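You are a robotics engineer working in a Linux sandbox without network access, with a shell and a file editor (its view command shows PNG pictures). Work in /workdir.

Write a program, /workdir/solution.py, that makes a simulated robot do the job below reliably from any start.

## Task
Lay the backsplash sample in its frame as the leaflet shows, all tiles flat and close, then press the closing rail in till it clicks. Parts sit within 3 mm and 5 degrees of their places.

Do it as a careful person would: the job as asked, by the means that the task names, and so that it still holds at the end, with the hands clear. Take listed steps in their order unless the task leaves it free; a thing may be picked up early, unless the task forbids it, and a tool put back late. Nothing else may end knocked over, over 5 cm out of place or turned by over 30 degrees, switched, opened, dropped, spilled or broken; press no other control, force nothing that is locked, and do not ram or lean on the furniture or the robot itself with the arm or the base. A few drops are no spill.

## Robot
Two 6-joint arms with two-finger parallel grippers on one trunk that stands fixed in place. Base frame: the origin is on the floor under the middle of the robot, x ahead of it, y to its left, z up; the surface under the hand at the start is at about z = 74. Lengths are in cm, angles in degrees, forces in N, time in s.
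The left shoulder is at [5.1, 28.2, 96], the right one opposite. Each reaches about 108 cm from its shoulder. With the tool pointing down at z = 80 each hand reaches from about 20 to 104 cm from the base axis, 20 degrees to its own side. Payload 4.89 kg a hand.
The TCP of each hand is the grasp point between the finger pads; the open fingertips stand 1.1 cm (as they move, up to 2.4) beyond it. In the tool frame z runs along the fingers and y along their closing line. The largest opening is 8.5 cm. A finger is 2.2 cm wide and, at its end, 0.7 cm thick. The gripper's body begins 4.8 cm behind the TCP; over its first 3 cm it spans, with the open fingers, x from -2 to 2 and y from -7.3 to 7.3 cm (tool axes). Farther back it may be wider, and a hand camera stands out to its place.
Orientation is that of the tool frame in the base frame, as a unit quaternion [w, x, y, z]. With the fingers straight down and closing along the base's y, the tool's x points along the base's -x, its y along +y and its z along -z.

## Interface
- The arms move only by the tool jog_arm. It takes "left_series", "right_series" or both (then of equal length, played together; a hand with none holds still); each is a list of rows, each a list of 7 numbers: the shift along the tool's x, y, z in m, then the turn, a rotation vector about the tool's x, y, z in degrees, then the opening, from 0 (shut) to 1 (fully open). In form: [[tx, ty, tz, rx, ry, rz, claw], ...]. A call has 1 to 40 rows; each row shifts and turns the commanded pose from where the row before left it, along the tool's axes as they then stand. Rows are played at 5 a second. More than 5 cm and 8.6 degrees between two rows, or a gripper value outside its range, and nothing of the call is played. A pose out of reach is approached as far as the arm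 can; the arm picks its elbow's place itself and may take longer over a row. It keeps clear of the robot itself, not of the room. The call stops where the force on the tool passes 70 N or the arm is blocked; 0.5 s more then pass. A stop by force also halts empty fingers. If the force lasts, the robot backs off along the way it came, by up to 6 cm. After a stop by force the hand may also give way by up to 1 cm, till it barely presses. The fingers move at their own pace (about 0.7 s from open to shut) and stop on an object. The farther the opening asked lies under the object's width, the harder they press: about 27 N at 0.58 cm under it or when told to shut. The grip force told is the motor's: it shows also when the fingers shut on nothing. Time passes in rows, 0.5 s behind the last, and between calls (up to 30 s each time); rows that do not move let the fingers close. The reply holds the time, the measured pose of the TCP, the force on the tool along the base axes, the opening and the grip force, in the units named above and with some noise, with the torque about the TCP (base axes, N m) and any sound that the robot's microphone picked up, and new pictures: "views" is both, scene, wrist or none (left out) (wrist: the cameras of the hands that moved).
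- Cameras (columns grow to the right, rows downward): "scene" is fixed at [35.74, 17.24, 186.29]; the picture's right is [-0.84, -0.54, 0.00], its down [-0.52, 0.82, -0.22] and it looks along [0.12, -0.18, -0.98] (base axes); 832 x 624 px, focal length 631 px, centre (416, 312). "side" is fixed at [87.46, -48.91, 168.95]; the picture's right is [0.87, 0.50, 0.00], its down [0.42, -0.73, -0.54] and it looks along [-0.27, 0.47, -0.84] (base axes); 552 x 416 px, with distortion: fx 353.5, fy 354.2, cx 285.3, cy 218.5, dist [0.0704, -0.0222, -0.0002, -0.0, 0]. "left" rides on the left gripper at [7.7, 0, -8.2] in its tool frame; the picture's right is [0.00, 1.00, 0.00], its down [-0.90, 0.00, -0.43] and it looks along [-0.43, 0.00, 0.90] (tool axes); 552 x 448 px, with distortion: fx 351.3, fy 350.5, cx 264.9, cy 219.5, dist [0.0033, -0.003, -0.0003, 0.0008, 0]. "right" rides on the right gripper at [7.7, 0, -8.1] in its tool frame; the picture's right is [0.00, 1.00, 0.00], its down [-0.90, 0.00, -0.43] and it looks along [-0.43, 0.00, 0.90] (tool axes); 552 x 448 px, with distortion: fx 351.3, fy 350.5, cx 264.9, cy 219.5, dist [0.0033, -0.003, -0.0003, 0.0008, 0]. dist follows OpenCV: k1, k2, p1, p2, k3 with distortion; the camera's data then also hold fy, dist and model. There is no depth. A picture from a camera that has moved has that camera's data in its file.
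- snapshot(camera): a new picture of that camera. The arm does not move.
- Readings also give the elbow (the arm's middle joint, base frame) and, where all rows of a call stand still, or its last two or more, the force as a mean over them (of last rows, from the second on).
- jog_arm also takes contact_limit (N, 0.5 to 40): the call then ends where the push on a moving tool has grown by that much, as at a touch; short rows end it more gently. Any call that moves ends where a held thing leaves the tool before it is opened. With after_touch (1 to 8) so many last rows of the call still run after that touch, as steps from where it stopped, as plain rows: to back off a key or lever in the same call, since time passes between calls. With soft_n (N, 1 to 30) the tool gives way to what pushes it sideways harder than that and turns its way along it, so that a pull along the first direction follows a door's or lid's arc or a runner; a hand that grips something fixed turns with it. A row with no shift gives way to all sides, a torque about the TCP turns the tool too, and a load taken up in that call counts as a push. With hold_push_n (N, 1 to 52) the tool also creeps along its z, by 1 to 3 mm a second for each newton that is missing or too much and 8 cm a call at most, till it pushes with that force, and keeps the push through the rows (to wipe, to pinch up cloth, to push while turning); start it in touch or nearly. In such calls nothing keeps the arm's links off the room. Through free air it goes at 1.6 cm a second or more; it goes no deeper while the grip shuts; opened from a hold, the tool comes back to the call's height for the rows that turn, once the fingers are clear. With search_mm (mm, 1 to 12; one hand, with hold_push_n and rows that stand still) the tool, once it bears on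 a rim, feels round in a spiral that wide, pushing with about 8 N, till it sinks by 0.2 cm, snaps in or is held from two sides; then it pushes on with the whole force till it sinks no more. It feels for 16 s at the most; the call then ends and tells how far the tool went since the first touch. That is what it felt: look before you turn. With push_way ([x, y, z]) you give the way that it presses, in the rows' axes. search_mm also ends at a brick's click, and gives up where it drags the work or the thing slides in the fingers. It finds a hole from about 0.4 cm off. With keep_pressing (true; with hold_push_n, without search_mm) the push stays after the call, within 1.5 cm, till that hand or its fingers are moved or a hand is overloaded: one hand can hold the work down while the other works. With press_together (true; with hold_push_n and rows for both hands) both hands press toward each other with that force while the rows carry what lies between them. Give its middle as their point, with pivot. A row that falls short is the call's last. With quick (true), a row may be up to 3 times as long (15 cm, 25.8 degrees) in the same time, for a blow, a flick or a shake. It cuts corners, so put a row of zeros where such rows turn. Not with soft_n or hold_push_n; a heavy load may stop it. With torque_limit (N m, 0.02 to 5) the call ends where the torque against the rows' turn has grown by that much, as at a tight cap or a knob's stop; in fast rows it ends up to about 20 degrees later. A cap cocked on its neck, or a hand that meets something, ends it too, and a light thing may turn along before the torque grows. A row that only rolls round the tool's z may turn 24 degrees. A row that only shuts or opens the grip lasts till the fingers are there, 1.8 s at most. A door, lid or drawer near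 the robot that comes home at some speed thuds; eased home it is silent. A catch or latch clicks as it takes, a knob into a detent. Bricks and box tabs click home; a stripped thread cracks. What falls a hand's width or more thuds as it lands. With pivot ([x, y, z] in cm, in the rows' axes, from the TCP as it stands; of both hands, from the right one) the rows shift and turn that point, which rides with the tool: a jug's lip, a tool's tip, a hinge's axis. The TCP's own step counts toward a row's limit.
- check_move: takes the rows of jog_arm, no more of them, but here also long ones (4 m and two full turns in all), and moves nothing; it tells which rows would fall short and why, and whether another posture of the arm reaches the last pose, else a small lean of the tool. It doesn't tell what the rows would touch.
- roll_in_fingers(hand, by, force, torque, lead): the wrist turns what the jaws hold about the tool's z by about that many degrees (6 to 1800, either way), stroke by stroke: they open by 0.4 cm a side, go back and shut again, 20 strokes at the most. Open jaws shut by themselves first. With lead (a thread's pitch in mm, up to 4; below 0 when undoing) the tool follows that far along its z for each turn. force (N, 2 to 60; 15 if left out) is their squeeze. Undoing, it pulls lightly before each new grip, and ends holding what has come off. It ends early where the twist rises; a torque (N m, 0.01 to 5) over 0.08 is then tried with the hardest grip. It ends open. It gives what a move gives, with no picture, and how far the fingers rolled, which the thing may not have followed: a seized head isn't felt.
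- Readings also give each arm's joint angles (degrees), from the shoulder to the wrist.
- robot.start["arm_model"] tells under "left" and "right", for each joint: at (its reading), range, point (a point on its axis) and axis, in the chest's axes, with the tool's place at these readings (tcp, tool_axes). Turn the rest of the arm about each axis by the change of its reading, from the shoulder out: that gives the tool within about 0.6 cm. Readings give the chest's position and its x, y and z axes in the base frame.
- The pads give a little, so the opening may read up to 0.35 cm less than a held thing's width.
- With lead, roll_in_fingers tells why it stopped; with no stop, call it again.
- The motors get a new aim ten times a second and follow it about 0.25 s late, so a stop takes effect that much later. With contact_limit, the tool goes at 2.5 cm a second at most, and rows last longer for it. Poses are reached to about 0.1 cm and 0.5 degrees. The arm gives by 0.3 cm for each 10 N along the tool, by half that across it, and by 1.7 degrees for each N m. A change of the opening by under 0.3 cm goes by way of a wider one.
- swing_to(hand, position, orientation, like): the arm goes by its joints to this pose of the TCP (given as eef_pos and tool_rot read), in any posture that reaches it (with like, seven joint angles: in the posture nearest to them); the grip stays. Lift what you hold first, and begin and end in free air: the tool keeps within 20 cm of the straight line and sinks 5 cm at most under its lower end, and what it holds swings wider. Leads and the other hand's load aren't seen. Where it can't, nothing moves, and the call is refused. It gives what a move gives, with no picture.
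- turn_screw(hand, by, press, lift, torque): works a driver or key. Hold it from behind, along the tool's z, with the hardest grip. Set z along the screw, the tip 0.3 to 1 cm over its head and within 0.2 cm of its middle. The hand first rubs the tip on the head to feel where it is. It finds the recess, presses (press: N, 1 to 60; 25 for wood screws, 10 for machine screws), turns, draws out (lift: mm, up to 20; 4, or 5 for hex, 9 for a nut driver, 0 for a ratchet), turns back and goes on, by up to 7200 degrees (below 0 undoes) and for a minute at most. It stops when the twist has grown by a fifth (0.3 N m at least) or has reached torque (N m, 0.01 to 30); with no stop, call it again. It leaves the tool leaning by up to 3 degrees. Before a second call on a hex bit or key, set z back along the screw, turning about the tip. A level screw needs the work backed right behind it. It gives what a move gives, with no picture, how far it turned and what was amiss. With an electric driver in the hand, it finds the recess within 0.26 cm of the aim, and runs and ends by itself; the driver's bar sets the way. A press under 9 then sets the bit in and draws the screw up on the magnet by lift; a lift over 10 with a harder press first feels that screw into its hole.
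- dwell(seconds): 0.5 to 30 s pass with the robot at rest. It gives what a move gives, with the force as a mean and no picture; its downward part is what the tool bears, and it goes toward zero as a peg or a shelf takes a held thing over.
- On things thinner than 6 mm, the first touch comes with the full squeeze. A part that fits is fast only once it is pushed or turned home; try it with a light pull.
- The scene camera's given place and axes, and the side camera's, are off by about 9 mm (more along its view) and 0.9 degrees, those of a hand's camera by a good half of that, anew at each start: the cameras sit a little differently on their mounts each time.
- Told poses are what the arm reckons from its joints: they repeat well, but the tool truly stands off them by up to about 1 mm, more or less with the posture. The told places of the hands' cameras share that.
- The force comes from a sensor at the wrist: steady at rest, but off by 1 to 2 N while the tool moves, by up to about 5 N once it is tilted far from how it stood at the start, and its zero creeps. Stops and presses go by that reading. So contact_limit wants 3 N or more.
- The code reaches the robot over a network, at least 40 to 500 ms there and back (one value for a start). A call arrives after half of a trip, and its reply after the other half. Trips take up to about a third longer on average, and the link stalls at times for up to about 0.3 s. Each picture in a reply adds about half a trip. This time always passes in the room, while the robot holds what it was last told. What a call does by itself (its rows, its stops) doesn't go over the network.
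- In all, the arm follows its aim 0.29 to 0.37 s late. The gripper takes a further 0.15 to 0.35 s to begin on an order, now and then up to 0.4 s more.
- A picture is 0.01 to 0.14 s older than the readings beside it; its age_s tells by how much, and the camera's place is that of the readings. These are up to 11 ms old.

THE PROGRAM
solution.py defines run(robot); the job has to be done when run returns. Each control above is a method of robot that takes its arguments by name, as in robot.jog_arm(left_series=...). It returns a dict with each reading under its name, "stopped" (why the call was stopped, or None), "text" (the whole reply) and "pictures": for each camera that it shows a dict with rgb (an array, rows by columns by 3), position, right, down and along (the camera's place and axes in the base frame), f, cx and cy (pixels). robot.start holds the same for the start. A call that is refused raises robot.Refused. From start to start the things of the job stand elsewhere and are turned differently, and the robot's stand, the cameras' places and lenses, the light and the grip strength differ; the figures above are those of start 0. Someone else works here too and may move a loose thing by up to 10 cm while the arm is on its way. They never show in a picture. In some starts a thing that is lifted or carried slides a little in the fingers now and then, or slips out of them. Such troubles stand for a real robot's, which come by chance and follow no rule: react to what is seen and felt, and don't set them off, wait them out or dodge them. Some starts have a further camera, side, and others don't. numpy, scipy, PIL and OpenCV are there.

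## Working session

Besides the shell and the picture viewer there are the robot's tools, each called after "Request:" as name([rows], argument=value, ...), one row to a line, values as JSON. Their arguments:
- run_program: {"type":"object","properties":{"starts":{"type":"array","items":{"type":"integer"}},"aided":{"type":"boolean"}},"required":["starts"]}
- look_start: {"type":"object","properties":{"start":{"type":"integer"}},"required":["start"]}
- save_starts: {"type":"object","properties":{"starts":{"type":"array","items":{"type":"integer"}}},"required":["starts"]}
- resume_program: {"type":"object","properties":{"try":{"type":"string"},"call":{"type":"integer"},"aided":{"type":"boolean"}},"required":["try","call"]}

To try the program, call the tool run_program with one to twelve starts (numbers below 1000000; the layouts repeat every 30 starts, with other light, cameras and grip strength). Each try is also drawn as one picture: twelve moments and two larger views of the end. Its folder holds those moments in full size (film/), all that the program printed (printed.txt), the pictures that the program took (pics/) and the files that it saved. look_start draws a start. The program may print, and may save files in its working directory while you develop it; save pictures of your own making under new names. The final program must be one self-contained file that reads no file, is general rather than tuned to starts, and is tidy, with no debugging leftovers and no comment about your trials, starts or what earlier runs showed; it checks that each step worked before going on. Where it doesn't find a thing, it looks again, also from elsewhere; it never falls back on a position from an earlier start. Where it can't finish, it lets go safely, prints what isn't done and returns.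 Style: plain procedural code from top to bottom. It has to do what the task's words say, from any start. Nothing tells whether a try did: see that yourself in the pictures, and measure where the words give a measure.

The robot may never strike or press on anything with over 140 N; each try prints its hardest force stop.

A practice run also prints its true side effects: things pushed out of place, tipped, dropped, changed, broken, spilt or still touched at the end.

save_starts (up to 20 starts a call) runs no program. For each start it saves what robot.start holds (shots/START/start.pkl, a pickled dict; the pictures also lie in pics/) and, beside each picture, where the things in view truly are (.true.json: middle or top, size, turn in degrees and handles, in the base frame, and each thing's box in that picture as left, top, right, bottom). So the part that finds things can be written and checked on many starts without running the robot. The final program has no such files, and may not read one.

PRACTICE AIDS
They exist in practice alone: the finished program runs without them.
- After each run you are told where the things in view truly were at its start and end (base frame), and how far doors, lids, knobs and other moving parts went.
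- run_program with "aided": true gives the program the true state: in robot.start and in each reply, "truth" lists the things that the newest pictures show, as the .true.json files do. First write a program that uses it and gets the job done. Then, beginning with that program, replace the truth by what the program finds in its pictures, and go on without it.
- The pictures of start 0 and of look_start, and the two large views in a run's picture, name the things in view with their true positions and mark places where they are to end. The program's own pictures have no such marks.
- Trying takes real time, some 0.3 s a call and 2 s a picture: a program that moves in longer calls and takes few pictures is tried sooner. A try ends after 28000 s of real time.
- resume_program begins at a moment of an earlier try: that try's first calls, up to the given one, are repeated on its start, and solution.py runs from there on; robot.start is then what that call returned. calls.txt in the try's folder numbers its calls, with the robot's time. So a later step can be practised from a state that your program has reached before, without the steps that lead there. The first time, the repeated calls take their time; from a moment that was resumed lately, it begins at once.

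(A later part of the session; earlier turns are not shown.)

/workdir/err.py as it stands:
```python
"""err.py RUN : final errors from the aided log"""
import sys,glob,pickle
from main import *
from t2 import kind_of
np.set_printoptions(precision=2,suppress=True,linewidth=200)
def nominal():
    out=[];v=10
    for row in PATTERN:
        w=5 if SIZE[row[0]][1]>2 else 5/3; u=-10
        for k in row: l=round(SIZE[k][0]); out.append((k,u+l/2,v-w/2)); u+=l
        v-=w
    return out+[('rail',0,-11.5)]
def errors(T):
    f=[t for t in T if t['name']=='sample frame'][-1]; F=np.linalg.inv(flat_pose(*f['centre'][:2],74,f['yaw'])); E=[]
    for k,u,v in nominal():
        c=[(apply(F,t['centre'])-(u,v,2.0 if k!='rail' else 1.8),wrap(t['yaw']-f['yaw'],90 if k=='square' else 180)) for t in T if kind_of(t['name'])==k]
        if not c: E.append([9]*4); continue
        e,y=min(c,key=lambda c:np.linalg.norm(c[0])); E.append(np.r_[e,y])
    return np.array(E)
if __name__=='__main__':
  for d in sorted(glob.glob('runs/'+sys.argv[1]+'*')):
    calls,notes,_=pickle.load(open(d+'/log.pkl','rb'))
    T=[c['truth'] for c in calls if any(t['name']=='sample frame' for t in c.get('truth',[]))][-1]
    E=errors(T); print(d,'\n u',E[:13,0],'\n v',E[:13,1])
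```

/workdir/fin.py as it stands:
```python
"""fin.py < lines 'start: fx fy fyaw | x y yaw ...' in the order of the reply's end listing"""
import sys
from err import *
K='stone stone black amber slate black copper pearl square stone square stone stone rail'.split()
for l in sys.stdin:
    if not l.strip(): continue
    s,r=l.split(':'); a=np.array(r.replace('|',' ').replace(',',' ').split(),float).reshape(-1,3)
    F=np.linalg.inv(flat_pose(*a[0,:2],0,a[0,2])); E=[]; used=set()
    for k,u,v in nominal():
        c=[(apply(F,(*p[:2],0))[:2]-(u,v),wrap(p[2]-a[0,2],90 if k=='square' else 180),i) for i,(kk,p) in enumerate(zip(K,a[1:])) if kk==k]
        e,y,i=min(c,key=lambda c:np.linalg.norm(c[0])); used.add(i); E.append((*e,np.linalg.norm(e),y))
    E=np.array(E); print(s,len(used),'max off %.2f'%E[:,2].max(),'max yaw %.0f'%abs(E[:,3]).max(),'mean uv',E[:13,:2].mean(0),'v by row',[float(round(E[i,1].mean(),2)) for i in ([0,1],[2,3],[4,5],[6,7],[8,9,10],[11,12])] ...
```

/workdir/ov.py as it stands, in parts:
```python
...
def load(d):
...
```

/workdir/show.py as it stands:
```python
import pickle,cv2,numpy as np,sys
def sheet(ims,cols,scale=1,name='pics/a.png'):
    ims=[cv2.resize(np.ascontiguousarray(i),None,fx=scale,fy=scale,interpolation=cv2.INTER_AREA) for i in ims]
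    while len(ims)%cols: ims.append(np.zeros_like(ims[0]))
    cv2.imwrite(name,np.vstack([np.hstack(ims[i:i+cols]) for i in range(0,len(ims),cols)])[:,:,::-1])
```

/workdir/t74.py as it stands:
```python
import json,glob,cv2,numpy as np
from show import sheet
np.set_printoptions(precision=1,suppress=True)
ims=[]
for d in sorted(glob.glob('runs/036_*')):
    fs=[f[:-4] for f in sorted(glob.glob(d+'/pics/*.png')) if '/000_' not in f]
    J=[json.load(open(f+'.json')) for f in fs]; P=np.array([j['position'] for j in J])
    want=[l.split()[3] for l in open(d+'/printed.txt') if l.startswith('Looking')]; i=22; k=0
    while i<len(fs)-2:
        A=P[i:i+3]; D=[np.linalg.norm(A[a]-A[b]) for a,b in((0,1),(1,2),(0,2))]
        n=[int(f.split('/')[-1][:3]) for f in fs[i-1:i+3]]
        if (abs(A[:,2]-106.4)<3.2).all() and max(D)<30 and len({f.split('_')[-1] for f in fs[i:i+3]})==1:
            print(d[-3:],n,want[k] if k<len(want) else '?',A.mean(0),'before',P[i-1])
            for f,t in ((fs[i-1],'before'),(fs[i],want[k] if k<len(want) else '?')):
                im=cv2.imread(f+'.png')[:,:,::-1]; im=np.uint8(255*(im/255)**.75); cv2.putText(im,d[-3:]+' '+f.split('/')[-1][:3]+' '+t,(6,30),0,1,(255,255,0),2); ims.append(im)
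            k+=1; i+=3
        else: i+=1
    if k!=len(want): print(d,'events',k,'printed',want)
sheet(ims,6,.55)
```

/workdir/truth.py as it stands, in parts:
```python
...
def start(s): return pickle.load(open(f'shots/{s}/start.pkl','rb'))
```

Request:
run_program(starts=[522,517,518,519,520,521,524,525,526,530,531])

```text
start 522: the program ran to its end; ended at 972 s after 418 calls; force stops 0; side effects: none; picture: runs/039_start522/film.png
truly, at the start (base frame, cm): sample frame middle [67.2, -4.4, 75.3], turned -87.0 degrees; stone tile middle [85.3, 37.0, 74.6], turned -166.0 degrees; stone tile middle [36.6, 20.5, 74.6], turned 128.0 degrees; black strip middle [58.8, -26.2, 74.6], turned -53.0 degrees; amber strip middle [56.1, -38.9, 74.6], turned -154.0 degrees; slate strip middle [44.7, -37.0, 74.6], turned -49.0 degrees; black strip middle [67.9, -31.4, 74.6], turned -105.0 degrees; copper strip middle [43.0, -18.3, 74.6], turned 83.0 degrees; pearl strip middle [48.6, -23.3, 74.6], turned 66.0 degrees; square stone tile middle [55.2, 26.9, 74.6], turned 53.0 degrees; stone tile middle [40.1, -4.2, 74.6], turned 130.0 degrees; square stone tile middle [83.4, -32.7, 74.6], turned -6.0 degrees; stone tile middle [59.9, 15.4, 74.6], turned 108.0 degrees; stone tile middle [70.2, 25.4, 74.6], turned -83.0 degrees; closing rail middle [76.6, -35.3, 75.9], turned -90.0 degrees; rail holder middle [76.6, -35.3, 74.8], turned -90.0 degrees
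truly, at the end (base frame, cm): sample frame middle [67.2, -4.4, 75.3], turned -87.0 degrees; stone tile middle [60.0, -9.6, 76.0], turned -87.0 degrees; stone tile middle [59.6, 0.3, 76.0], turned 93.0 degrees; black strip middle [71.3, -0.7, 76.0], turned -87.0 degrees; amber strip middle [71.8, -10.7, 76.0], turned -87.0 degrees; slate strip middle [69.5, 2.2, 76.0], turned -87.0 degrees; black strip middle [70.0, -7.8, 76.0], turned -87.0 degrees; copper strip middle [68.0, -0.8, 76.0], turned -87.0 degrees; pearl strip middle [68.5, -10.9, 76.0], turned 93.0 degrees; square stone tile middle [64.5, 3.0, 76.0], turned 3.0 degrees; stone tile middle [75.0, -9.0, 76.0], turned -87.0 degrees; square stone tile middle [65.2, -12.0, 76.0], turned 3.0 degrees; stone tile middle [74.5, 1.0, 76.0], turned 93.0 degrees; stone tile middle [64.9, -4.4, 76.0], turned -87.0 degrees; closing rail middle [55.7, -4.9, 75.8], turned -87.0 degrees; drilled stile middle [58.6, -52.5, 85.4], turned -90.0 degrees
Looking for the stone part.
Looking for the square part.
All tiles are laid and the rail has clicked in.

start 517: the program ran to its end; ended at 785 s after 375 calls; force stops 0; side effects: none; picture: runs/039_start517/film.png
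truly, at the start (base frame, cm): sample frame middle [66.4, -5.3, 75.3], turned -92.0 degrees; stone tile middle [41.0, 3.2, 74.6], turned -158.0 degrees; stone tile middle [52.9, 40.9, 74.6], turned -138.0 degrees; black strip middle [47.0, -10.3, 74.6], turned 65.0 degrees; amber strip middle [50.9, -30.2, 74.6], turned 2.0 degrees; slate strip middle [63.9, -34.1, 74.6], turned 88.0 degrees; black strip middle [70.7, -26.7, 74.6], turned -98.0 degrees; copper strip middle [39.7, -43.4, 74.6], turned 128.0 degrees; pearl strip middle [64.7, -43.6, 74.6], turned 63.0 degrees; square stone tile middle [58.1, 25.9, 74.6], turned 150.0 degrees; stone tile middle [70.8, 13.8, 74.6], turned -96.0 degrees; square stone tile middle [60.2, -25.4, 74.6], turned -116.0 degrees; stone tile middle [75.9, 40.4, 74.6], turned 111.0 degrees; stone tile middle [56.9, 14.0, 74.6], turned 1.0 degrees; closing rail middle [76.5, -33.8, 75.9], turned -89.0 degrees; rail holder middle [76.5, -33.8, 74.8], turned -89.0 degrees
truly, at the end (base frame, cm): sample frame middle [66.4, -5.3, 75.3], turned -92.0 degrees; stone tile middle [64.1, -5.2, 76.0], turned 89.0 degrees; stone tile middle [59.2, 0.0, 76.0], turned 88.0 degrees; black strip middle [68.9, -9.0, 76.0], turned 88.0 degrees; amber strip middle [70.5, -12.0, 76.0], turned 88.0 degrees; slate strip middle [69.2, 1.1, 76.0], turned -92.0 degrees; black strip middle [70.8, -1.9, 76.0], turned 88.0 degrees; copper strip middle [67.5, -1.8, 76.0], turned 88.0 degrees; pearl strip middle [67.2, -11.9, 76.0], turned -92.0 degrees; square stone tile middle [64.3, 2.3, 76.0], turned 88.0 degrees; stone tile middle [74.1, -0.5, 76.0], turned -92.0 degrees; square stone tile middle [63.9, -12.6, 76.0], turned -2.0 degrees; stone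 tile middle [58.9, -10.0, 76.0], turned -92.0 degrees; stone tile middle [73.8, -10.5, 76.0], turned 88.0 degrees; closing rail middle [54.9, -5.0, 75.8], turned -92.0 degrees; drilled stile middle [58.6, -52.5, 85.4], turned -90.0 degrees
Looking for the slate part.
All tiles are laid and the rail has clicked in.

start 518: the program ran to its end; ended at 764 s after 357 calls; force stops 0; side effects: none; picture: runs/039_start518/film.png
truly, at the start (base frame, cm): sample frame middle [67.1, 1.5, 75.3], turned -89.0 degrees; stone tile middle [46.4, 15.7, 74.6], turned -163.0 degrees; stone tile middle [45.9, 25.6, 74.6], turned -8.0 degrees; black strip middle [61.9, -16.8, 74.6], turned 31.0 degrees; amber strip middle [44.7, -24.6, 74.6], turned -73.0 degrees; slate strip middle [47.3, -9.1, 74.6], turned 25.0 degrees; black strip middle [42.4, -38.2, 74.6], turned 21.0 degrees; copper strip middle [41.5, 2.9, 74.6], turned -162.0 degrees; pearl strip middle [68.9, -33.4, 74.6], turned 2.0 degrees; square stone tile middle [80.7, 30.6, 74.6], turned 167.0 degrees; stone tile middle [60.8, 22.9, 74.6], turned -107.0 degrees; square stone tile middle [71.2, -42.5, 74.6], turned 5.0 degrees; stone tile middle [63.3, 37.6, 74.6], turned -70.0 degrees; stone tile middle [73.5, 21.9, 74.6], turned 10.0 degrees; closing rail middle [77.6, -27.8, 75.9], turned -90.0 degrees; drilled stile middle [58.6, -47.5, 85.4], turned -90.0 degrees
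truly, at the end (base frame, cm): sample frame middle [67.1, 1.5, 75.3], turned -89.0 degrees; stone tile middle [64.7, 1.6, 76.0], turned 91.0 degrees; stone tile middle [59.6, 6.5, 76.0], turned -90.0 degrees; black strip middle [71.3, 5.1, 76.0], turned -89.0 degrees; amber strip middle [71.4, -5.0, 76.0], turned 91.0 degrees; slate strip middle [69.7, 8.1, 76.0], turned -89.0 degrees; black strip middle [69.8, -2.0, 76.0], turned 91.0 degrees; copper strip middle [68.1, 5.1, 76.0], turned 91.0 degrees; pearl strip middle [68.1, -5.0, 76.0], turned 91.0 degrees; square stone tile middle [64.6, 9.0, 76.0], turned 91.0 degrees; stone tile middle [74.7, -3.4, 76.0], turned -89.0 degrees; square stone tile middle [64.8, -5.9, 76.0], turned -89.0 degrees; stone tile middle [59.8, -3.5, 76.0], turned 91.0 degrees; stone tile middle [74.6, 6.6, 76.0], turned -89.0 degrees; closing rail middle [55.6, 1.4, 75.8], turned 91.0 degrees; drilled stile middle [58.6, -47.5, 85.4], turned -90.0 degrees
All tiles are laid and the rail has clicked in.

start 519: the program ran to its end; ended at 861 s after 386 calls; force stops 0; side effects: none; picture: runs/039_start519/film.png
truly, at the start (base frame, cm): sample frame middle [66.9, -4.6, 75.3], turned -86.0 degrees; stone tile middle [38.9, 10.7, 74.6], turned 165.0 degrees; stone tile middle [47.2, 30.4, 74.6], turned 47.0 degrees; black strip middle [54.5, -26.5, 74.6], turned -77.0 degrees; amber strip middle [62.5, -27.4, 74.6], turned 125.0 degrees; slate strip middle [47.4, -22.5, 74.6], turned 83.0 degrees; black strip middle [69.7, -30.9, 74.6], turned -93.0 degrees; copper strip middle [39.9, -31.1, 74.6], turned -122.0 degrees; pearl strip middle [54.9, -40.3, 74.6], turned 83.0 degrees; square stone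 tile middle [83.0, 23.6, 74.6], turned 82.0 degrees; stone tile middle [82.7, 33.0, 74.6], turned -34.0 degrees; square stone tile middle [70.0, -43.1, 74.6], turned -65.0 degrees; stone tile middle [57.2, 17.1, 74.6], turned 103.0 degrees; stone tile middle [71.1, 16.9, 74.6], turned -54.0 degrees; closing rail middle [77.9, -31.6, 75.9], turned -85.0 degrees; drilled stile middle [58.6, -52.5, 85.4], turned -90.0 degrees
truly, at the end (base frame, cm): sample frame middle [66.9, -4.6, 75.3], turned -86.0 degrees; stone tile middle [64.6, -4.7, 76.0], turned 94.0 degrees; stone tile middle [59.2, 0.0, 76.0], turned -86.0 degrees; black strip middle [69.7, -8.0, 76.0], turned 94.0 degrees; amber strip middle [71.6, -10.8, 76.0], turned -86.0 degrees; slate strip middle [69.1, 2.1, 76.0], turned -86.0 degrees; black strip middle [70.9, -0.8, 76.0], turned 94.0 degrees; copper strip middle [67.7, -1.0, 76.0], turned 94.0 degrees; pearl strip middle [68.3, -11.1, 76.0], turned -86.0 degrees; square stone tile middle [64.1, 2.8, 76.0], turned 4.0 degrees; stone tile middle [59.9, -10.0, 76.0], turned 94.0 degrees; square stone tile middle [65.1, -12.2, 76.0], turned 4.0 degrees; stone tile middle [74.8, -9.0, 76.0], turned -86.0 degrees; stone tile middle [74.1, 0.9, 76.0], turned -86.0 degrees; closing rail middle [55.5, -5.3, 75.8], turned -86.0 degrees; drilled stile middle [58.6, -52.5, 85.4], turned -90.0 degrees
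Looking for the black part.
Looking for the black part.
All tiles are laid and the rail has clicked in.

start 520: the program ran to its end; ended at 773 s after 353 calls; force stops 0; side effects: none; picture: runs/039_start520/film.png
truly, at the start (base frame, cm): sample frame middle [65.6, 4.2, 75.3], turned -91.0 degrees; stone tile middle [45.3, 26.1, 74.6], turned 95.0 degrees; stone tile middle [41.6, 10.0, 74.6], turned 29.0 degrees; black strip middle [54.8, -19.3, 74.6], turned 163.0 degrees; amber strip middle [58.1, -34.4, 74.6], turned -157.0 degrees; slate strip middle [69.1, -16.1, 74.6], turned -31.0 degrees; black strip middle [44.2, -5.4, 74.6], turned 47.0 degrees; copper strip middle [39.4, -21.9, 74.6], turned -91.0 degrees; pearl strip middle [49.1, -28.7, 74.6], turned -1.0 degrees; square stone tile middle [67.4, 22.5, 74.6], turned 82.0 degrees; stone tile middle [54.4, 37.5, 74.6], turned 111.0 degrees; square stone tile middle [67.1, -31.7, 74.6], turned 144.0 degrees; stone tile middle [76.1, 42.3, 74.6], turned -103.0 degrees; stone tile middle [76.2, 23.9, 74.6], turned -76.0 degrees; closing rail middle [77.4, -24.1, 75.9], turned -92.0 degrees; drilled stile middle [58.6, -42.5, 85.4], turned -90.0 degrees
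truly, at the end (base frame, cm): sample frame middle [65.6, 4.2, 75.3], turned -91.0 degrees; stone tile middle [63.2, 4.3, 76.0], turned 89.0 degrees; stone tile middle [73.0, -0.9, 76.0], turned 89.0 degrees; black strip middle [68.1, 0.6, 76.0], turned -91.0 degrees; amber strip middle [69.7, -2.4, 76.0], turned -91.0 degrees; slate strip middle [68.3, 10.6, 76.0], turned -91.0 degrees; black strip middle [69.9, 7.6, 76.0], turned -91.0 degrees; copper strip middle [66.6, 7.7, 76.0], turned 89.0 degrees; pearl strip middle [66.4, -2.3, 76.0], turned 89.0 degrees; square stone tile middle [63.4, 11.8, 76.0], turned -1.0 degrees; stone tile middle [58.4, 9.4, 76.0], turned 89.0 degrees; square stone tile middle [63.1, -3.2, 76.0], turned -91.0 degrees; stone tile middle [58.1, -0.6, 76.0], turned -91.0 degrees; stone tile middle [73.2, 9.1, 76.0], turned -91.0 degrees; closing rail middle [54.1, 4.5, 75.8], turned 89.0 degrees; drilled stile middle [58.6, -42.5, 85.4], turned -90.0 degrees
All tiles are laid and the rail has clicked in.

start 521: the program ran to its end; ended at 892 s after 356 calls; force stops 0; side effects: none; picture: runs/039_start521/film.png
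truly, at the start (base frame, cm): sample frame middle [60.0, 7.0, 75.3], turned -89.0 degrees; stone tile middle [38.0, 12.6, 74.6], turned 47.0 degrees; stone tile middle [56.9, 41.1, 74.6], turned -116.0 degrees; black strip middle [45.2, -15.3, 74.6], turned -28.0 degrees; amber strip middle [47.5, -33.0, 74.6], turned 92.0 degrees; slate strip middle [43.0, -22.8, 74.6], turned 9.0 degrees; black strip middle [60.8, -20.1, 74.6], turned -104.0 degrees; copper strip middle [55.1, -17.3, 74.6], turned -89.0 degrees; pearl strip middle [34.8, -36.5, 74.6], turned -140.0 degrees; square stone tile middle [66.8, 39.5, 74.6], turned 176.0 degrees; stone tile middle [48.2, 27.6, 74.6], turned 5.0 degrees; square stone tile middle [82.7, -31.9, 74.6], turned -167.0 degrees; stone tile middle [65.4, 27.8, 74.6], turned 110.0 degrees; stone tile middle [83.2, 35.1, 74.6], turned 139.0 degrees; closing rail middle [70.4, -24.3, 75.9], turned -106.0 degrees; rail holder middle [70.4, -24.3, 74.8], turned -106.0 degrees
truly, at the end (base frame, cm): sample frame middle [60.0, 7.0, 75.3], turned -89.0 degrees; stone tile middle [67.7, 2.2, 76.0], turned 91.0 degrees; stone tile middle [52.6, 11.9, 76.0], turned 91.0 degrees; black strip middle [62.7, 3.5, 76.0], turned 91.0 degrees; amber strip middle [64.4, 0.6, 76.0], turned -89.0 degrees; slate strip middle [62.5, 13.6, 76.0], turned -89.0 degrees; black strip middle [64.2, 10.7, 76.0], turned -89.0 degrees; copper strip middle [60.9, 10.6, 76.0], turned 91.0 degrees; pearl strip middle [61.1, 0.5, 76.0], turned -89.0 degrees; square stone tile middle [57.5, 14.5, 76.0], turned 91.0 degrees; stone tile middle [57.7, 7.1, 76.0], turned -89.0 degrees; square stone tile middle [57.8, -0.5, 76.0], turned 1.0 degrees; stone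 tile middle [67.4, 12.3, 76.0], turned 91.0 degrees; stone tile middle [52.8, 1.9, 76.0], turned -89.0 degrees; closing rail middle [48.5, 6.7, 75.8], turned 91.0 degrees; drilled stile middle [53.6, -42.5, 85.4], turned -90.0 degrees
All tiles are laid and the rail has clicked in.

start 524: the program ran to its end; ended at 805 s after 368 calls; force stops 0; side effects: none; picture: runs/039_start524/film.png
truly, at the start (base frame, cm): sample frame middle [66.8, -2.1, 75.3], turned -88.0 degrees; stone tile middle [46.3, -4.9, 74.6], turned -5.0 degrees; stone tile middle [39.5, 9.2, 74.6], turned 35.0 degrees; black strip middle [42.4, -17.8, 74.6], turned -107.0 degrees; amber strip middle [65.6, -39.0, 74.6], turned 179.0 degrees; slate strip middle [56.7, -22.1, 74.6], turned -138.0 degrees; black strip middle [67.6, -29.6, 74.6], turned 136.0 degrees; copper strip middle [35.3, -35.1, 74.6], turned -140.0 degrees; pearl strip middle [54.7, -30.2, 74.6], turned 29.0 degrees; square stone tile middle [80.5, 21.2, 74.6], turned 87.0 degrees; stone tile middle [67.5, 22.1, 74.6], turned -88.0 degrees; square stone tile middle [57.2, -39.7, 74.6], turned 80.0 degrees; stone tile middle [78.4, 35.4, 74.6], turned -23.0 degrees; stone tile middle [47.5, 23.8, 74.6], turned -58.0 degrees; closing rail middle [77.4, -32.5, 75.9], turned -90.0 degrees; rail holder middle [77.4, -32.5, 74.8], turned -90.0 degrees
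truly, at the end (base frame, cm): sample frame middle [66.8, -2.1, 75.3], turned -88.0 degrees; stone tile middle [74.5, -6.8, 76.0], turned 92.0 degrees; stone tile middle [64.5, -2.1, 76.0], turned -88.0 degrees; black strip middle [69.5, -5.6, 76.0], turned -88.0 degrees; amber strip middle [71.3, -8.5, 76.0], turned -88.0 degrees; slate strip middle [69.2, 4.5, 76.0], turned 92.0 degrees; black strip middle [71.0, 1.6, 76.0], turned 92.0 degrees; copper strip middle [67.7, 1.5, 76.0], turned 92.0 degrees; pearl strip middle [68.0, -8.6, 76.0], turned 92.0 degrees; square stone tile middle [64.2, 5.4, 76.0], turned 2.0 degrees; stone tile middle [74.2, 3.2, 76.0], turned -88.0 degrees; square stone tile middle [64.7, -9.6, 76.0], turned -178.0 degrees; stone tile middle [59.6, -7.2, 76.0], turned 92.0 degrees; stone tile middle [59.3, 2.7, 76.0], turned -88.0 degrees; closing rail middle [55.3, -2.4, 75.8], turned -88.0 degrees; drilled stile middle [58.6, -52.5, 85.4], turned -90.0 degrees
Looking for the pearl part.
All tiles are laid and the rail has clicked in.

start 525: the program ran to its end; ended at 804 s after 373 calls; force stops 1, the hardest at 70 N; side effects: none; picture: runs/039_start525/film.png
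truly, at the start (base frame, cm): sample frame middle [60.0, 6.2, 75.3], turned -89.0 degrees; stone tile middle [36.3, 14.8, 74.6], turned 12.0 degrees; stone tile middle [49.6, 29.5, 74.6], turned -27.0 degrees; black strip middle [38.1, 1.7, 74.6], turned -16.0 degrees; amber strip middle [53.5, -32.1, 74.6], turned -143.0 degrees; slate strip middle [31.3, -26.5, 74.6], turned 121.0 degrees; black strip middle [64.7, -14.8, 74.6], turned -67.0 degrees; copper strip middle [56.4, -20.9, 74.6], turned -76.0 degrees; pearl strip middle [81.1, -24.6, 74.6], turned -110.0 degrees; square stone tile middle [49.3, 41.2, 74.6], turned 143.0 degrees; stone tile middle [37.0, 44.1, 74.6], turned -6.0 degrees; square stone tile middle [41.3, -26.0, 74.6], turned -58.0 degrees; stone tile middle [62.6, 34.0, 74.6], turned 87.0 degrees; stone tile middle [75.9, 33.1, 74.6], turned -74.0 degrees; closing rail middle [72.6, -22.8, 75.9], turned -90.0 degrees; rail holder middle [72.6, -22.8, 74.8], turned -90.0 degrees
truly, at the end (base frame, cm): sample frame middle [60.0, 6.2, 75.3], turned -89.0 degrees; stone tile middle [57.6, 6.3, 76.0], turned -90.0 degrees; stone tile middle [52.5, 11.2, 76.0], turned -90.0 degrees; black strip middle [62.6, 2.7, 76.0], turned 90.0 degrees; amber strip middle [64.3, -0.3, 76.0], turned 90.0 degrees; slate strip middle [62.5, 12.7, 76.0], turned 90.0 degrees; black strip middle [64.2, 9.8, 76.0], turned -89.0 degrees; copper strip middle [60.9, 9.7, 76.0], turned -90.0 degrees; pearl strip middle [60.9, -0.3, 76.0], turned -90.0 degrees; square stone tile middle [57.5, 13.7, 76.0], turned 0.0 degrees; stone tile middle [52.5, 1.2, 76.0], turned 91.0 degrees; square stone tile middle [57.6, -1.2, 76.0], turned 1.0 degrees; stone tile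 middle [67.5, 11.3, 76.0], turned -89.0 degrees; stone tile middle [67.6, 1.3, 76.0], turned 91.0 degrees; closing rail middle [48.5, 6.1, 75.8], turned 90.0 degrees; drilled stile middle [53.6, -42.5, 85.4], turned -90.0 degrees
Looking for the stone part.
All tiles are laid and the rail has clicked in.

start 526: the program ran to its end; ended at 851 s after 369 calls; force stops 0; side effects: none; picture: runs/039_start526/film.png
truly, at the start (base frame, cm): sample frame middle [66.5, -5.2, 75.3], turned -88.0 degrees; stone tile middle [68.7, 31.5, 74.6], turned 59.0 degrees; stone tile middle [52.4, 41.4, 74.6], turned 101.0 degrees; black strip middle [67.4, -21.8, 74.6], turned -177.0 degrees; amber strip middle [88.0, -39.1, 74.6], turned 143.0 degrees; slate strip middle [51.1, -25.1, 74.6], turned -3.0 degrees; black strip middle [39.8, -11.4, 74.6], turned -175.0 degrees; copper strip middle [34.0, -25.8, 74.6], turned 35.0 degrees; pearl strip middle [68.6, -31.1, 74.6], turned 33.0 degrees; square stone tile middle [88.7, 31.3, 74.6], turned -10.0 degrees; stone tile middle [62.4, 15.5, 74.6], turned -86.0 degrees; square stone tile middle [62.8, -41.9, 74.6], turned 144.0 degrees; stone tile middle [52.8, 28.6, 74.6], turned 166.0 degrees; stone tile middle [74.2, 15.4, 74.6], turned -72.0 degrees; closing rail middle [77.6, -32.8, 75.9], turned -90.0 degrees; drilled stile middle [58.6, -52.5, 85.4], turned -90.0 degrees
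truly, at the end (base frame, cm): sample frame middle [66.5, -5.2, 75.3], turned -88.0 degrees; stone tile middle [59.0, -0.4, 76.0], turned -88.0 degrees; stone tile middle [59.3, -10.4, 76.0], turned -88.0 degrees; black strip middle [70.7, -1.6, 76.0], turned 92.0 degrees; amber strip middle [70.9, -11.7, 76.0], turned -88.0 degrees; slate strip middle [68.9, 1.3, 76.0], turned -88.0 degrees; black strip middle [69.2, -8.7, 76.0], turned -88.0 degrees; copper strip middle [67.4, -1.7, 76.0], turned -88.0 degrees; pearl strip middle [67.7, -11.8, 76.0], turned 92.0 degrees; square stone tile middle [63.9, 2.2, 76.0], turned -88.0 degrees; stone tile middle [74.2, -10.0, 76.0], turned 92.0 degrees; square stone tile middle [64.4, -12.7, 76.0], turned -88.0 degrees; stone tile middle [64.1, -5.2, 76.0], turned 92.0 degrees; stone tile middle [73.9, 0.0, 76.0], turned -88.0 degrees; closing rail middle [55.0, -5.6, 75.8], turned -89.0 degrees; drilled stile middle [58.6, -52.5, 85.4], turned -90.0 degrees
Looking for the stone part.
All tiles are laid and the rail has clicked in.

start 530: the program ran to its end; ended at 794 s after 359 calls; force stops 0; side effects: none; picture: runs/039_start530/film.png
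truly, at the start (base frame, cm): sample frame middle [62.4, 1.3, 75.3], turned -93.0 degrees; stone tile middle [70.9, 41.3, 74.6], turned 48.0 degrees; stone tile middle [47.2, 37.6, 74.6], turned -124.0 degrees; black strip middle [35.1, -7.0, 74.6], turned 16.0 degrees; amber strip middle [40.6, -24.4, 74.6], turned 3.0 degrees; slate strip middle [51.9, -18.2, 74.6], turned -87.0 degrees; black strip middle [60.7, -23.9, 74.6], turned -77.0 degrees; copper strip middle [41.0, -18.1, 74.6], turned -178.0 degrees; pearl strip middle [40.5, -31.4, 74.6], turned 47.0 degrees; square stone tile middle [65.2, 20.2, 74.6], turned -114.0 degrees; stone tile middle [34.6, 3.6, 74.6], turned 8.0 degrees; square stone tile middle [61.2, -37.3, 74.6], turned -96.0 degrees; stone tile middle [54.4, 22.0, 74.6], turned -122.0 degrees; stone tile middle [38.7, 15.8, 74.6], turned 169.0 degrees; closing rail middle [73.8, -32.5, 75.9], turned -89.0 degrees; rail holder middle [73.8, -32.5, 74.8], turned -89.0 degrees
truly, at the end (base frame, cm): sample frame middle [62.4, 1.3, 75.3], turned -93.0 degrees; stone tile middle [54.8, -3.2, 76.0], turned 86.0 degrees; stone tile middle [55.4, 6.7, 76.0], turned 86.0 degrees; black strip middle [64.8, -2.4, 76.0], turned 87.0 degrees; amber strip middle [66.3, -5.5, 76.0], turned 87.0 degrees; slate strip middle [65.4, 7.6, 76.0], turned 87.0 degrees; black strip middle [66.9, 4.5, 76.0], turned -93.0 degrees; copper strip middle [63.6, 4.8, 76.0], turned 87.0 degrees; pearl strip middle [63.0, -5.3, 76.0], turned 87.0 degrees; square stone tile middle [60.5, 8.9, 76.0], turned 177.0 degrees; stone tile middle [69.7, -4.1, 76.0], turned 87.0 degrees; square stone tile middle [59.6, -6.0, 76.0], turned -3.0 degrees; stone tile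 middle [70.3, 5.9, 76.0], turned 87.0 degrees; stone tile middle [60.1, 1.5, 76.0], turned 87.0 degrees; closing rail middle [50.9, 1.9, 75.8], turned -93.0 degrees; drilled stile middle [53.6, -47.5, 85.4], turned -90.0 degrees
All tiles are laid and the rail has clicked in.

start 531: the program ran to its end; ended at 931 s after 371 calls; force stops 0; side effects: none; picture: runs/039_start531/film.png
truly, at the start (base frame, cm): sample frame middle [76.0, -2.0, 75.3], turned -90.0 degrees; stone tile middle [95.9, 25.8, 74.6], turned -40.0 degrees; stone tile middle [56.8, 41.5, 74.6], turned 83.0 degrees; black strip middle [57.1, -21.0, 74.6], turned -170.0 degrees; amber strip middle [69.8, -24.9, 74.6], turned -25.0 degrees; slate strip middle [44.0, -43.1, 74.6], turned -79.0 degrees; black strip middle [52.0, 1.6, 74.6], turned -153.0 degrees; copper strip middle [55.6, -31.3, 74.6], turned 93.0 degrees; pearl strip middle [77.4, -38.6, 74.6], turned -45.0 degrees; square stone tile middle [84.9, 18.8, 74.6], turned 19.0 degrees; stone tile middle [56.5, 17.0, 74.6], turned -74.0 degrees; square stone tile middle [97.2, -31.5, 74.6], turned -33.0 degrees; stone tile middle [86.7, 43.3, 74.6], turned 41.0 degrees; stone tile middle [70.9, 21.0, 74.6], turned -65.0 degrees; closing rail middle [87.2, -31.6, 75.9], turned -93.0 degrees
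truly, at the end (base frame, cm): sample frame middle [76.0, -2.0, 75.3], turned -90.0 degrees; stone tile middle [83.5, -7.0, 76.0], turned 90.0 degrees; stone tile middle [68.6, 3.1, 76.0], turned -90.0 degrees; black strip middle [78.6, -5.5, 76.0], turned -90.0 degrees; amber strip middle [80.2, -8.6, 76.0], turned 90.0 degrees; slate strip middle [78.6, 4.5, 76.0], turned -90.0 degrees; black strip middle [80.2, 1.5, 76.0], turned 90.0 degrees; copper strip middle [76.9, 1.5, 76.0], turned 90.0 degrees; pearl strip middle [76.9, -8.6, 76.0], turned 90.0 degrees; square stone tile middle [73.6, 5.5, 76.0], turned -90.0 degrees; stone tile middle [73.6, -1.9, 76.0], turned -90.0 degrees; square stone tile middle [73.6, -9.4, 76.0], turned 0.0 degrees; stone tile middle [68.6, -6.9, 76.0], turned 90.0 degrees; stone tile middle [83.5, 3.0, 76.0], turned -90.0 degrees; closing rail middle [64.5, -2.0, 75.8], turned 90.0 degrees; drilled stile middle [68.6, -52.5, 85.4], turned -90.0 degrees
All tiles are laid and the rail has clicked in.
```

```bash
cd /workdir && python3 fin.py <<'EOF' | cut -c1-32
522: 67.2 -4.4 -87|60.0 -9.6 -87,59.6 0.3 93,71.3 -0.7 -87,71.8 -10.7 -87,69.5 2.2 -87,70.0 -7.8 -87,68.0 -0.8 -87,68.5 -10.9 93,64.5 3.0 3,75.0 -9.0 -87,65.2 -12.0 3,74.5 1.0 93,64.9 -4.4 -87,55.7 -4.9 -87
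517: 66.4 -5.3 -92|64.1 -5.2 89,59.2 0.0 88,68.9 -9.0 88,70.5 -12.0 88,69.2 1.1 -92,70.8 -1.9 88,67.5 -1.8 88,67.2 -11.9 -92,64.3 2.3 88,74.1 -0.5 -92,63.9 -12.6 -2,58.9 -10.0 -92,73.8 -10.5 88,54.9 -5.0 -92
518: 67.1 1.5 -89|64.7 1.6 91,59.6 6.5 -90,71.3 5.1 -89,71.4 -5.0 91,69.7 8.1 -89,69.8 -2.0 91,68.1 5.1 91,68.1 -5.0 91,64.6 9.0 91,74.7 -3.4 -89,64.8 -5.9 -89,59.8 -3.5 91,74.6 6.6 -89,55.6 1.4 91
519: 66.9 -4.6 -86|64.6 -4.7 94,59.2 0.0 -86,69.7 -8.0 94,71.6 -10.8 -86,69.1 2.1 -86,70.9 -0.8 94,67.7 -1.0 94,68.3 -11.1 -86,64.1 2.8 4,59.9 -10.0 94,65.1 -12.2 4,74.8 -9.0 -86,74.1 0.9 -86,55.5 -5.3 -86
520: 65.6 4.2 -91|63.2 4.3 89,73.0 -0.9 89,68.1 0.6 -91,69.7 -2.4 -91,68.3 10.6 -91,69.9 7.6 -91,66.6 7.7 89,66.4 -2.3 89,63.4 11.8 -1,58.4 9.4 89,63.1 -3.2 -91,58.1 -0.6 -91,73.2 9.1 -91,54.1 4.5 89
521: 60.0 7.0 -89|67.7 2.2 91,52.6 11.9 91,62.7 3.5 91,64.4 0.6 -89,62.5 13.6 -89,64.2 10.7 -89,60.9 10.6 91,61.1 0.5 -89,57.5 14.5 91,57.7 7.1 -89,57.8 -0.5 1,67.4 12.3 91,52.8 1.9 -89,48.5 6.7 91
524: 66.8 -2.1 -88|74.5 -6.8 92,64.5 -2.1 -88,69.5 -5.6 -88,71.3 -8.5 -88,69.2 4.5 92,71.0 1.6 92,67.7 1.5 92,68.0 -8.6 92,64.2 5.4 2,74.2 3.2 -88,64.7 -9.6 -178,59.6 -7.2 92,59.3 2.7 -88,55.3 -2.4 -88
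525: 60.0 6.2 -89|57.6 6.3 -90,52.5 11.2 -90,62.6 2.7 90,64.3 -0.3 90,62.5 12.7 90,64.2 9.8 -89,60.9 9.7 -90,60.9 -0.3 -90,57.5 13.7 0,52.5 1.2 91,57.6 -1.2 1,67.5 11.3 -89,67.6 1.3 91,48.5 6.1 90
526: 66.5 -5.2 -88|59.0 -0.4 -88,59.3 -10.4 -88,70.7 -1.6 92,70.9 -11.7 -88,68.9 1.3 -88,69.2 -8.7 -88,67.4 -1.7 -88,67.7 -11.8 92,63.9 2.2 -88,74.2 -10.0 92,64.4 -12.7 -88,64.1 -5.2 92,73.9 0.0 -88,55.0 -5.6 -89
530: 62.4 1.3 -93|54.8 -3.2 86,55.4 6.7 86,64.8 -2.4 87,66.3 -5.5 87,65.4 7.6 87,66.9 4.5 -93,63.6 4.8 87,63.0 -5.3 87,60.5 8.9 177,69.7 -4.1 87,59.6 -6.0 -3,70.3 5.9 87,60.1 1.5 87,50.9 1.9 -93
531: 76.0 -2.0 -90|83.5 -7.0 90,68.6 3.1 -90,78.6 -5.5 -90,80.2 -8.6 90,78.6 4.5 -90,80.2 1.5 90,76.9 1.5 90,76.9 -8.6 90,73.6 5.5 -90,73.6 -1.9 -90,73.6 -9.4 0,68.6 -6.9 90,83.5 3.0 -90,64.5 -2.0 90
EOF
sed -i 's#runs/036_\*#runs/039_*#' t74.py && python3 t74.py && python3 - <<'EOF'
import numpy as np,glob,json
np.set_printoptions(precision=1,suppress=True,linewidth=220)
d='/workdir/runs/039_start525'; L=open(d+'/calls.txt').read().splitlines(); print([l for l in L if not l.endswith('jog_arm')][:5])
t=np.array([float(l.split()[1]) for l in L]); print(np.diff(t)[-26:])
print([(f.split('/')[-1][:5],np.round(json.load(open(f))['position']).astype(int).tolist()) for f in sorted(glob.glob(d+'/pics/*.json'))[-12:]])
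EOF
```

```text
522 14 max off 0.24 max yaw 0 me
517 14 max off 0.28 max yaw 1 me
518 14 max off 0.24 max yaw 1 me
519 14 max off 0.24 max yaw 0 me
520 14 max off 0.22 max yaw 0 me
521 14 max off 0.25 max yaw 0 me
524 14 max off 0.22 max yaw 0 me
525 14 max off 0.17 max yaw 1 me
526 14 max off 0.19 max yaw 1 me
530 14 max off 0.23 max yaw 1 me
531 14 max off 0.14 max yaw 0 me
517 [167, 176, 178, 180] slate [ 63.8 -34.1 106.3] before [ 63.5 -38.1  93.1]
519 [121, 128, 130, 132] black [ 69.6 -30.9 106.3] before [ 69.5 -35.9  91.8]
519 [135, 143, 146, 148] black [ 54.6 -26.4 106.2] before [ 53.4 -19.3  92.7]
522 [135, 141, 143, 146] stone [ 70.1  25.5 106.3] before [69.5 33.  91.4]
522 [358, 365, 367, 369] square [ 83.4 -32.6 106.3] before [ 82.6 -40.2  91.2]
524 [237, 244, 247, 249] pearl [ 54.6 -30.2 106.2] before [ 48.1 -34.   91.6]
525 [286, 295, 297, 299] stone [ 36.2  14.8 106.3] before [28.6 13.1 91.3]
526 [357, 365, 368, 370] stone [ 51.4  37.4 106.7] before [54.4 31.9 91.4]
[]
[1.  1.3 1.8 0.9 2.6 1.  3.2 0.9 1.6 2.2 2.1 1.6 5.3 0.9 1.4 4.6 1.7 1.4 0.9 2.2 4.3 1.9 1.2 0.9 1.4 3.5]
[('326_r', [35, -30, 91]), ('332_r', [56, -9, 89]), ('347_r', [54, 1, 102]), ('350_l', [43, 33, 91]), ('357_l', [50, 18, 89]), ('371_l', [49, 10, 102]), ('375_r', [26, 45, 90]), ('381_r', [51, -9, 88]), ('396_r', [49, 3, 102]), ('398_r', [66, -23, 102]), ('400_r', [73, -30, 94]), ('406_r', [48, 14, 91])]
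```

View /workdir/pics/a.png

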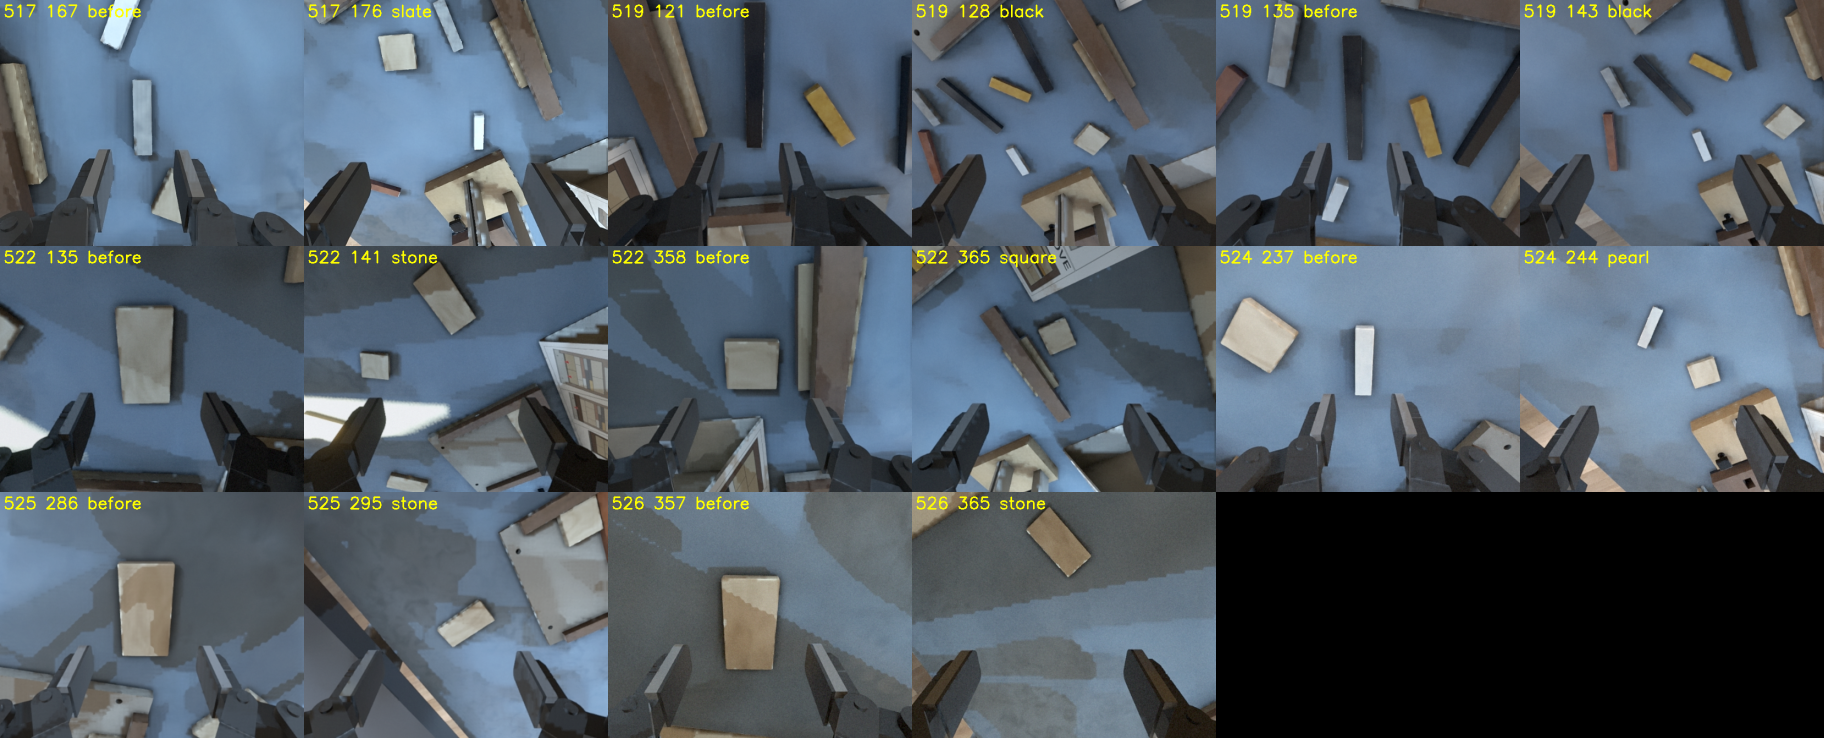

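```bash
cd /workdir && cat > t82.py <<'EOF'
import glob,json,sys,numpy as np
np.set_printoptions(precision=1,suppress=True,linewidth=220)
def run(s,tail):
    d='runs/039_start'+s; t=np.array([float(l.split()[1]) for l in open(d+'/calls.txt')]); dt=np.diff(np.r_[0,t])
    F=[f for f in sorted(glob.glob(d+'/pics/*.png')) if '/000_' not in f]; N=[int(f.split('/')[-1][:3]) for f in F]
    base=np.percentile(dt,4); C=np.full((len(N),60),1e9); B=np.zeros((len(N),60),int)
    for k,n in enumerate(N):
        for o in range(60):
            if 0<n-o<=len(dt):
                prev=[(C[k-1,p],p) for p in range(max(0,o-3),o+1) if N[k-1]-p<n-o-1] if k else [(0 if o<3 else 1e9,0)]
                if prev: C[k,o],B[k,o]=min(prev)[0]+min(abs(dt[n-o-1]-base),1.5),min(prev)[1]
    o=int(C[-1].argmin()); I=[]
    for k in range(len(N)-1,-1,-1): I.insert(0,N[k]-o); o=B[k,o]
    I.append(len(dt))
    for k in range(len(N))[tail:]:
        if I[k+1]-I[k]>3: print(s,I[k],F[k].split('/')[-1][:5],np.round(json.load(open(F[k][:-4]+'.json'))['position']).astype(int),dt[I[k]:I[k+1]])
run('525',21); run('520',-1); run('530',-1); run('521',-1)
EOF
python3 t82.py
```

```text
525 51 065_l [62 26 91] [1.5 2.1 1.9 2.  5.3 1. ]
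525 57 072_l [65 19 89] [1.4 2.5 3.2 1.8 1.9 1.4 3.1 2.1 3.2 0.9 1.4 1.7 1. ]
525 72 090_l [74 41 91] [1.5 2.2 2.1 1.9 5.  0.9]
525 78 098_l [66 -7 89] [1.2 2.4 3.5 2.5 2.5 2.1 1.4 3.1 2.2 3.3 0.9 1.4 1.7 0.9]
525 95 118_r [61 -8 92] [1.4 2.1 2.  1.9 2.6 0.9]
525 101 125_r [62 17 90] [1.2 2.6 3.2 2.  2.2 1.3 3.2 2.3 2.9 1.  1.3 1.8 0.9]
525 116 142_r [ 60 -27  92] [1.4 2.1 2.1 2.  7.7 0.9]
525 124 151_r [62 -8 98] [3.6 2.5 3.  2.2 1.8 1.3 3.2 2.4 3.1 1.  1.3 2.2 1. ]
525 139 168_r [ 27 -20  92] [1.4 2.1 2.  1.9 4.5 0.9]
525 145 174_r [60 20 90] [1.4 2.6 3.1 2.2 2.  1.3 3.1 2.4 3.1 1.  1.3 2.2 1. ]
525 161 192_l [31  4 92] [1.4 2.2 2.1 1.9 3.6 0.9]
525 167 199_l [61 -5 90] [1.4 2.5 3.5 2.  1.7 1.3 3.2 2.1 3.2 0.9 1.3 1.8 0.9]
525 182 215_l [ 54 -13  92] [1.5 2.1 2.  1.9 2.9 1. ]
525 188 222_l [59 17 90] [1.4 2.5 3.3 2.  2.  1.3 3.2 2.3 2.9 1.  0.9 1.4 1.7 0.9]
525 205 240_r [ 79 -32  92] [1.4 2.1 2.  1.9 3.5 0.9]
525 211 247_r [59 -8 90] [1.4 2.5 3.2 1.8 1.7 1.4 3.1 2.4 3.1 1.  1.3 1.6 0.9]
525 227 264_l [42 33 90] [1.4 2.2 1.9 1.9 4.4 0.9]
525 233 270_l [56 23 88] [1.4 2.6 2.8 1.7 1.9 1.4 3.3 2.3 3.2 0.9 1.3 2.3 0.9]
525 248 286_l [29 13 91] [1.6 2.2 1.5 2.4 1.7 1.1 4.2 0.9]
525 262 301_l [27  5 91] [1.5 2.1 2.  1.9 3.3 1. ]
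525 268 308_l [56 14 89] [1.2 2.7 2.9 1.9 1.8 1.3 3.1 2.2 3.1 0.9 1.  1.3 1.8 0.9]
525 285 326_r [ 35 -30  91] [1.4 2.2 2.1 1.9 2.8 0.9]
525 291 332_r [56 -9 89] [1.2 2.4 3.2 2.8 2.6 1.9 1.4 3.1 2.3 3.2 0.9 1.4 1.5 0.9]
525 308 350_l [43 33 91] [1.4 2.2 1.9 2.  2.3 0.9]
525 314 357_l [50 18 89] [1.5 2.5 3.1 2.1 1.9 1.4 3.1 2.1 3.  0.9 0.9 1.4 1.7 1. ]
525 331 375_r [26 45 90] [1.4 2.2 2.1 2.  3.9 0.9]
525 337 381_r [51 -9 88] [1.3 2.3 3.4 2.5 2.2 2.  1.3 3.4 2.1 3.1 1.  1.3 1.8 0.9]
525 355 400_r [ 73 -30  94] [1.6 2.2 2.1 1.6 5.3 0.9]
525 361 406_r [48 14 91] [1.4 4.6 1.7 1.4 0.9 2.2 4.3 1.9 1.2 0.9 1.4 3.5]
520 340 386_r [54 12 91] [1.5 4.4 9.3 2.  1.4 1.  2.  4.4 2.  1.2 1.1 1.4 3.7]
530 347 393_r [51 10 91] [1.6 4.9 2.2 1.4 1.  2.1 4.4 2.1 1.2 1.  1.5 3.4]
521 344 391_r [48 14 91] [1.9 5.1 2.1 1.8 1.3 2.5 4.8 2.4 1.5 1.3 1.7 3.9]
```

```bash
cd /workdir && md5sum solution.py final_defdb6fc.py && cat > solution.py <<'EOF'
def run(robot):
    print(robot.start["text"][:1100])
EOF
sed -n 1,60p src/e_picking.py | grep -n "def grip_on" -A12
```

```text
defdb6fc1ebbd40c395280fc89b1e379  solution.py
defdb6fc1ebbd40c395280fc89b1e379  final_defdb6fc.py
25:def grip_on(part, along=0, lean=0):
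26-    """The tool's pose in a part's axes when it grips the part across its width."""
27-    _, width, top = part.size
28-    tip = top - (0.55 if on_its_side(part) else 0.8 if part.kind == "rail" else 1.0)
29-    height = tip + tip_depth(width) * np.cos(np.radians(lean)) + 1.1 * abs(np.sin(np.radians(lean)))
30-    return tool_down((along - (height - top + 0.5) * np.tan(np.radians(lean)), 0, height), 0, lean)
31-
32-
33-def ways_to_lay(job, hand, grip, place):
34-    """The turns (0 or 180) in which a hand can bring a part to its place with this grip, each with a cost."""
35-    target = job.frame @ place.pose
36-    if posture(hand, tool_down(target[:3, 3] + (0, 0, 6), 0)).stretch > ARM_FARTHEST:
37-        return []
```

Request:
resume_program(try="039_start525", call=251)

```text
start 525: the program ran to its end; ended at 550 s after 0 calls; force stops 1, the hardest at 70 N; side effects: none; picture: runs/040_start525/film.png
truly, at the start (base frame, cm): sample frame middle [60.0, 6.2, 75.3], turned -89.0 degrees; stone tile middle [36.3, 14.8, 74.6], turned 12.0 degrees; stone tile middle [49.6, 29.5, 74.6], turned -27.0 degrees; black strip middle [38.1, 1.7, 74.6], turned -16.0 degrees; amber strip middle [53.5, -32.1, 74.6], turned -143.0 degrees; slate strip middle [31.3, -26.5, 74.6], turned 121.0 degrees; black strip middle [64.7, -14.8, 74.6], turned -67.0 degrees; copper strip middle [56.4, -20.9, 74.6], turned -76.0 degrees; pearl strip middle [81.1, -24.6, 74.6], turned -110.0 degrees; square stone tile middle [49.3, 41.2, 74.6], turned 143.0 degrees; stone tile middle [37.0, 44.1, 74.6], turned -6.0 degrees; square stone tile middle [41.3, -26.0, 74.6], turned -58.0 degrees; stone tile middle [62.6, 34.0, 74.6], turned 87.0 degrees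; stone tile middle [75.9, 33.1, 74.6], turned -74.0 degrees; closing rail middle [72.6, -22.8, 75.9], turned -90.0 degrees; rail holder middle [72.6, -22.8, 74.8], turned -90.0 degrees
truly, at the end (base frame, cm): sample frame middle [60.0, 6.2, 75.3], turned -89.0 degrees; stone tile middle [34.9, 6.3, 74.6], turned 8.0 degrees; stone tile middle [49.6, 29.5, 74.6], turned -27.0 degrees; black strip middle [62.6, 2.7, 76.0], turned 90.0 degrees; amber strip middle [64.3, -0.3, 76.0], turned 90.0 degrees; slate strip middle [62.5, 12.7, 76.0], turned 90.0 degrees; black strip middle [64.2, 9.8, 76.0], turned -89.0 degrees; copper strip middle [60.9, 9.7, 76.0], turned -90.0 degrees; pearl strip middle [60.8, -0.4, 76.0], turned -89.0 degrees; square stone tile middle [57.5, 13.7, 76.0], turned 1.0 degrees; stone tile middle [37.0, 44.1, 74.6], turned -6.0 degrees; square stone tile middle [41.3, -26.0, 74.6], turned -58.0 degrees; stone tile middle [67.5, 11.3, 76.0], turned -89.0 degrees; stone tile middle [67.6, 1.3, 76.0], turned 91.0 degrees; closing rail middle [72.6, -22.8, 75.9], turned -90.0 degrees; drilled stile middle [53.6, -42.5, 85.4], turned -90.0 degrees
t: 549.5
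left_eef_pos: [36.32, 14.74, 76.38]
left_tool_rot: [-0.001, -0.105, 0.994, 0.0]
left_wrist_force: [-1.0, 0.5, 1.1]
left_mean force: [-1.42, 0.71, 3.11]
left_wrist_torque: [-0.08, -0.11, 0.0]
left_width: 0.0
left_grip_force: 22.7
left_joint angles: [22.7, 17.6, 0.0, 138.8, 156.3, 90.0, 34.8]
left_elbow: [17.59, 36.39, 136.52]
right_eef_pos: [38.01, -37.95, 114.0]
right_tool_rot: [-0.001, -0.003, 1.0, 0.0]
right_wrist_force: [0.9, -0.2, -0.1]
right_mean force: [-0.21, 0.18, 0.01]
right_wrist_torque: [0.02, 0.13, 0.0]
right_width: 8.47
right_grip_force: 0.1
right_joint angles: [-17.3, -27.4, 0.0, 110.8, 83.4, 90.0, -17.6]
right_elbow: [-12.5, -35.48, 133.71]
left joints allow a turn about the tool's z of: [210.0, -140.0]
chest position: [0.02, -0.01, 96.0]
chest axes: [[1.0, 0.0, 0.0], [0.0, 1.0, 0.0], [0.0, 0.0, 1.0]]
stops so far: 1, the hardest at 70 N
stopped in row 1 (left hand): the force on the tool passed its limit at 70 N (the readings are from after the stop); the commanded pose is now the measured one
```

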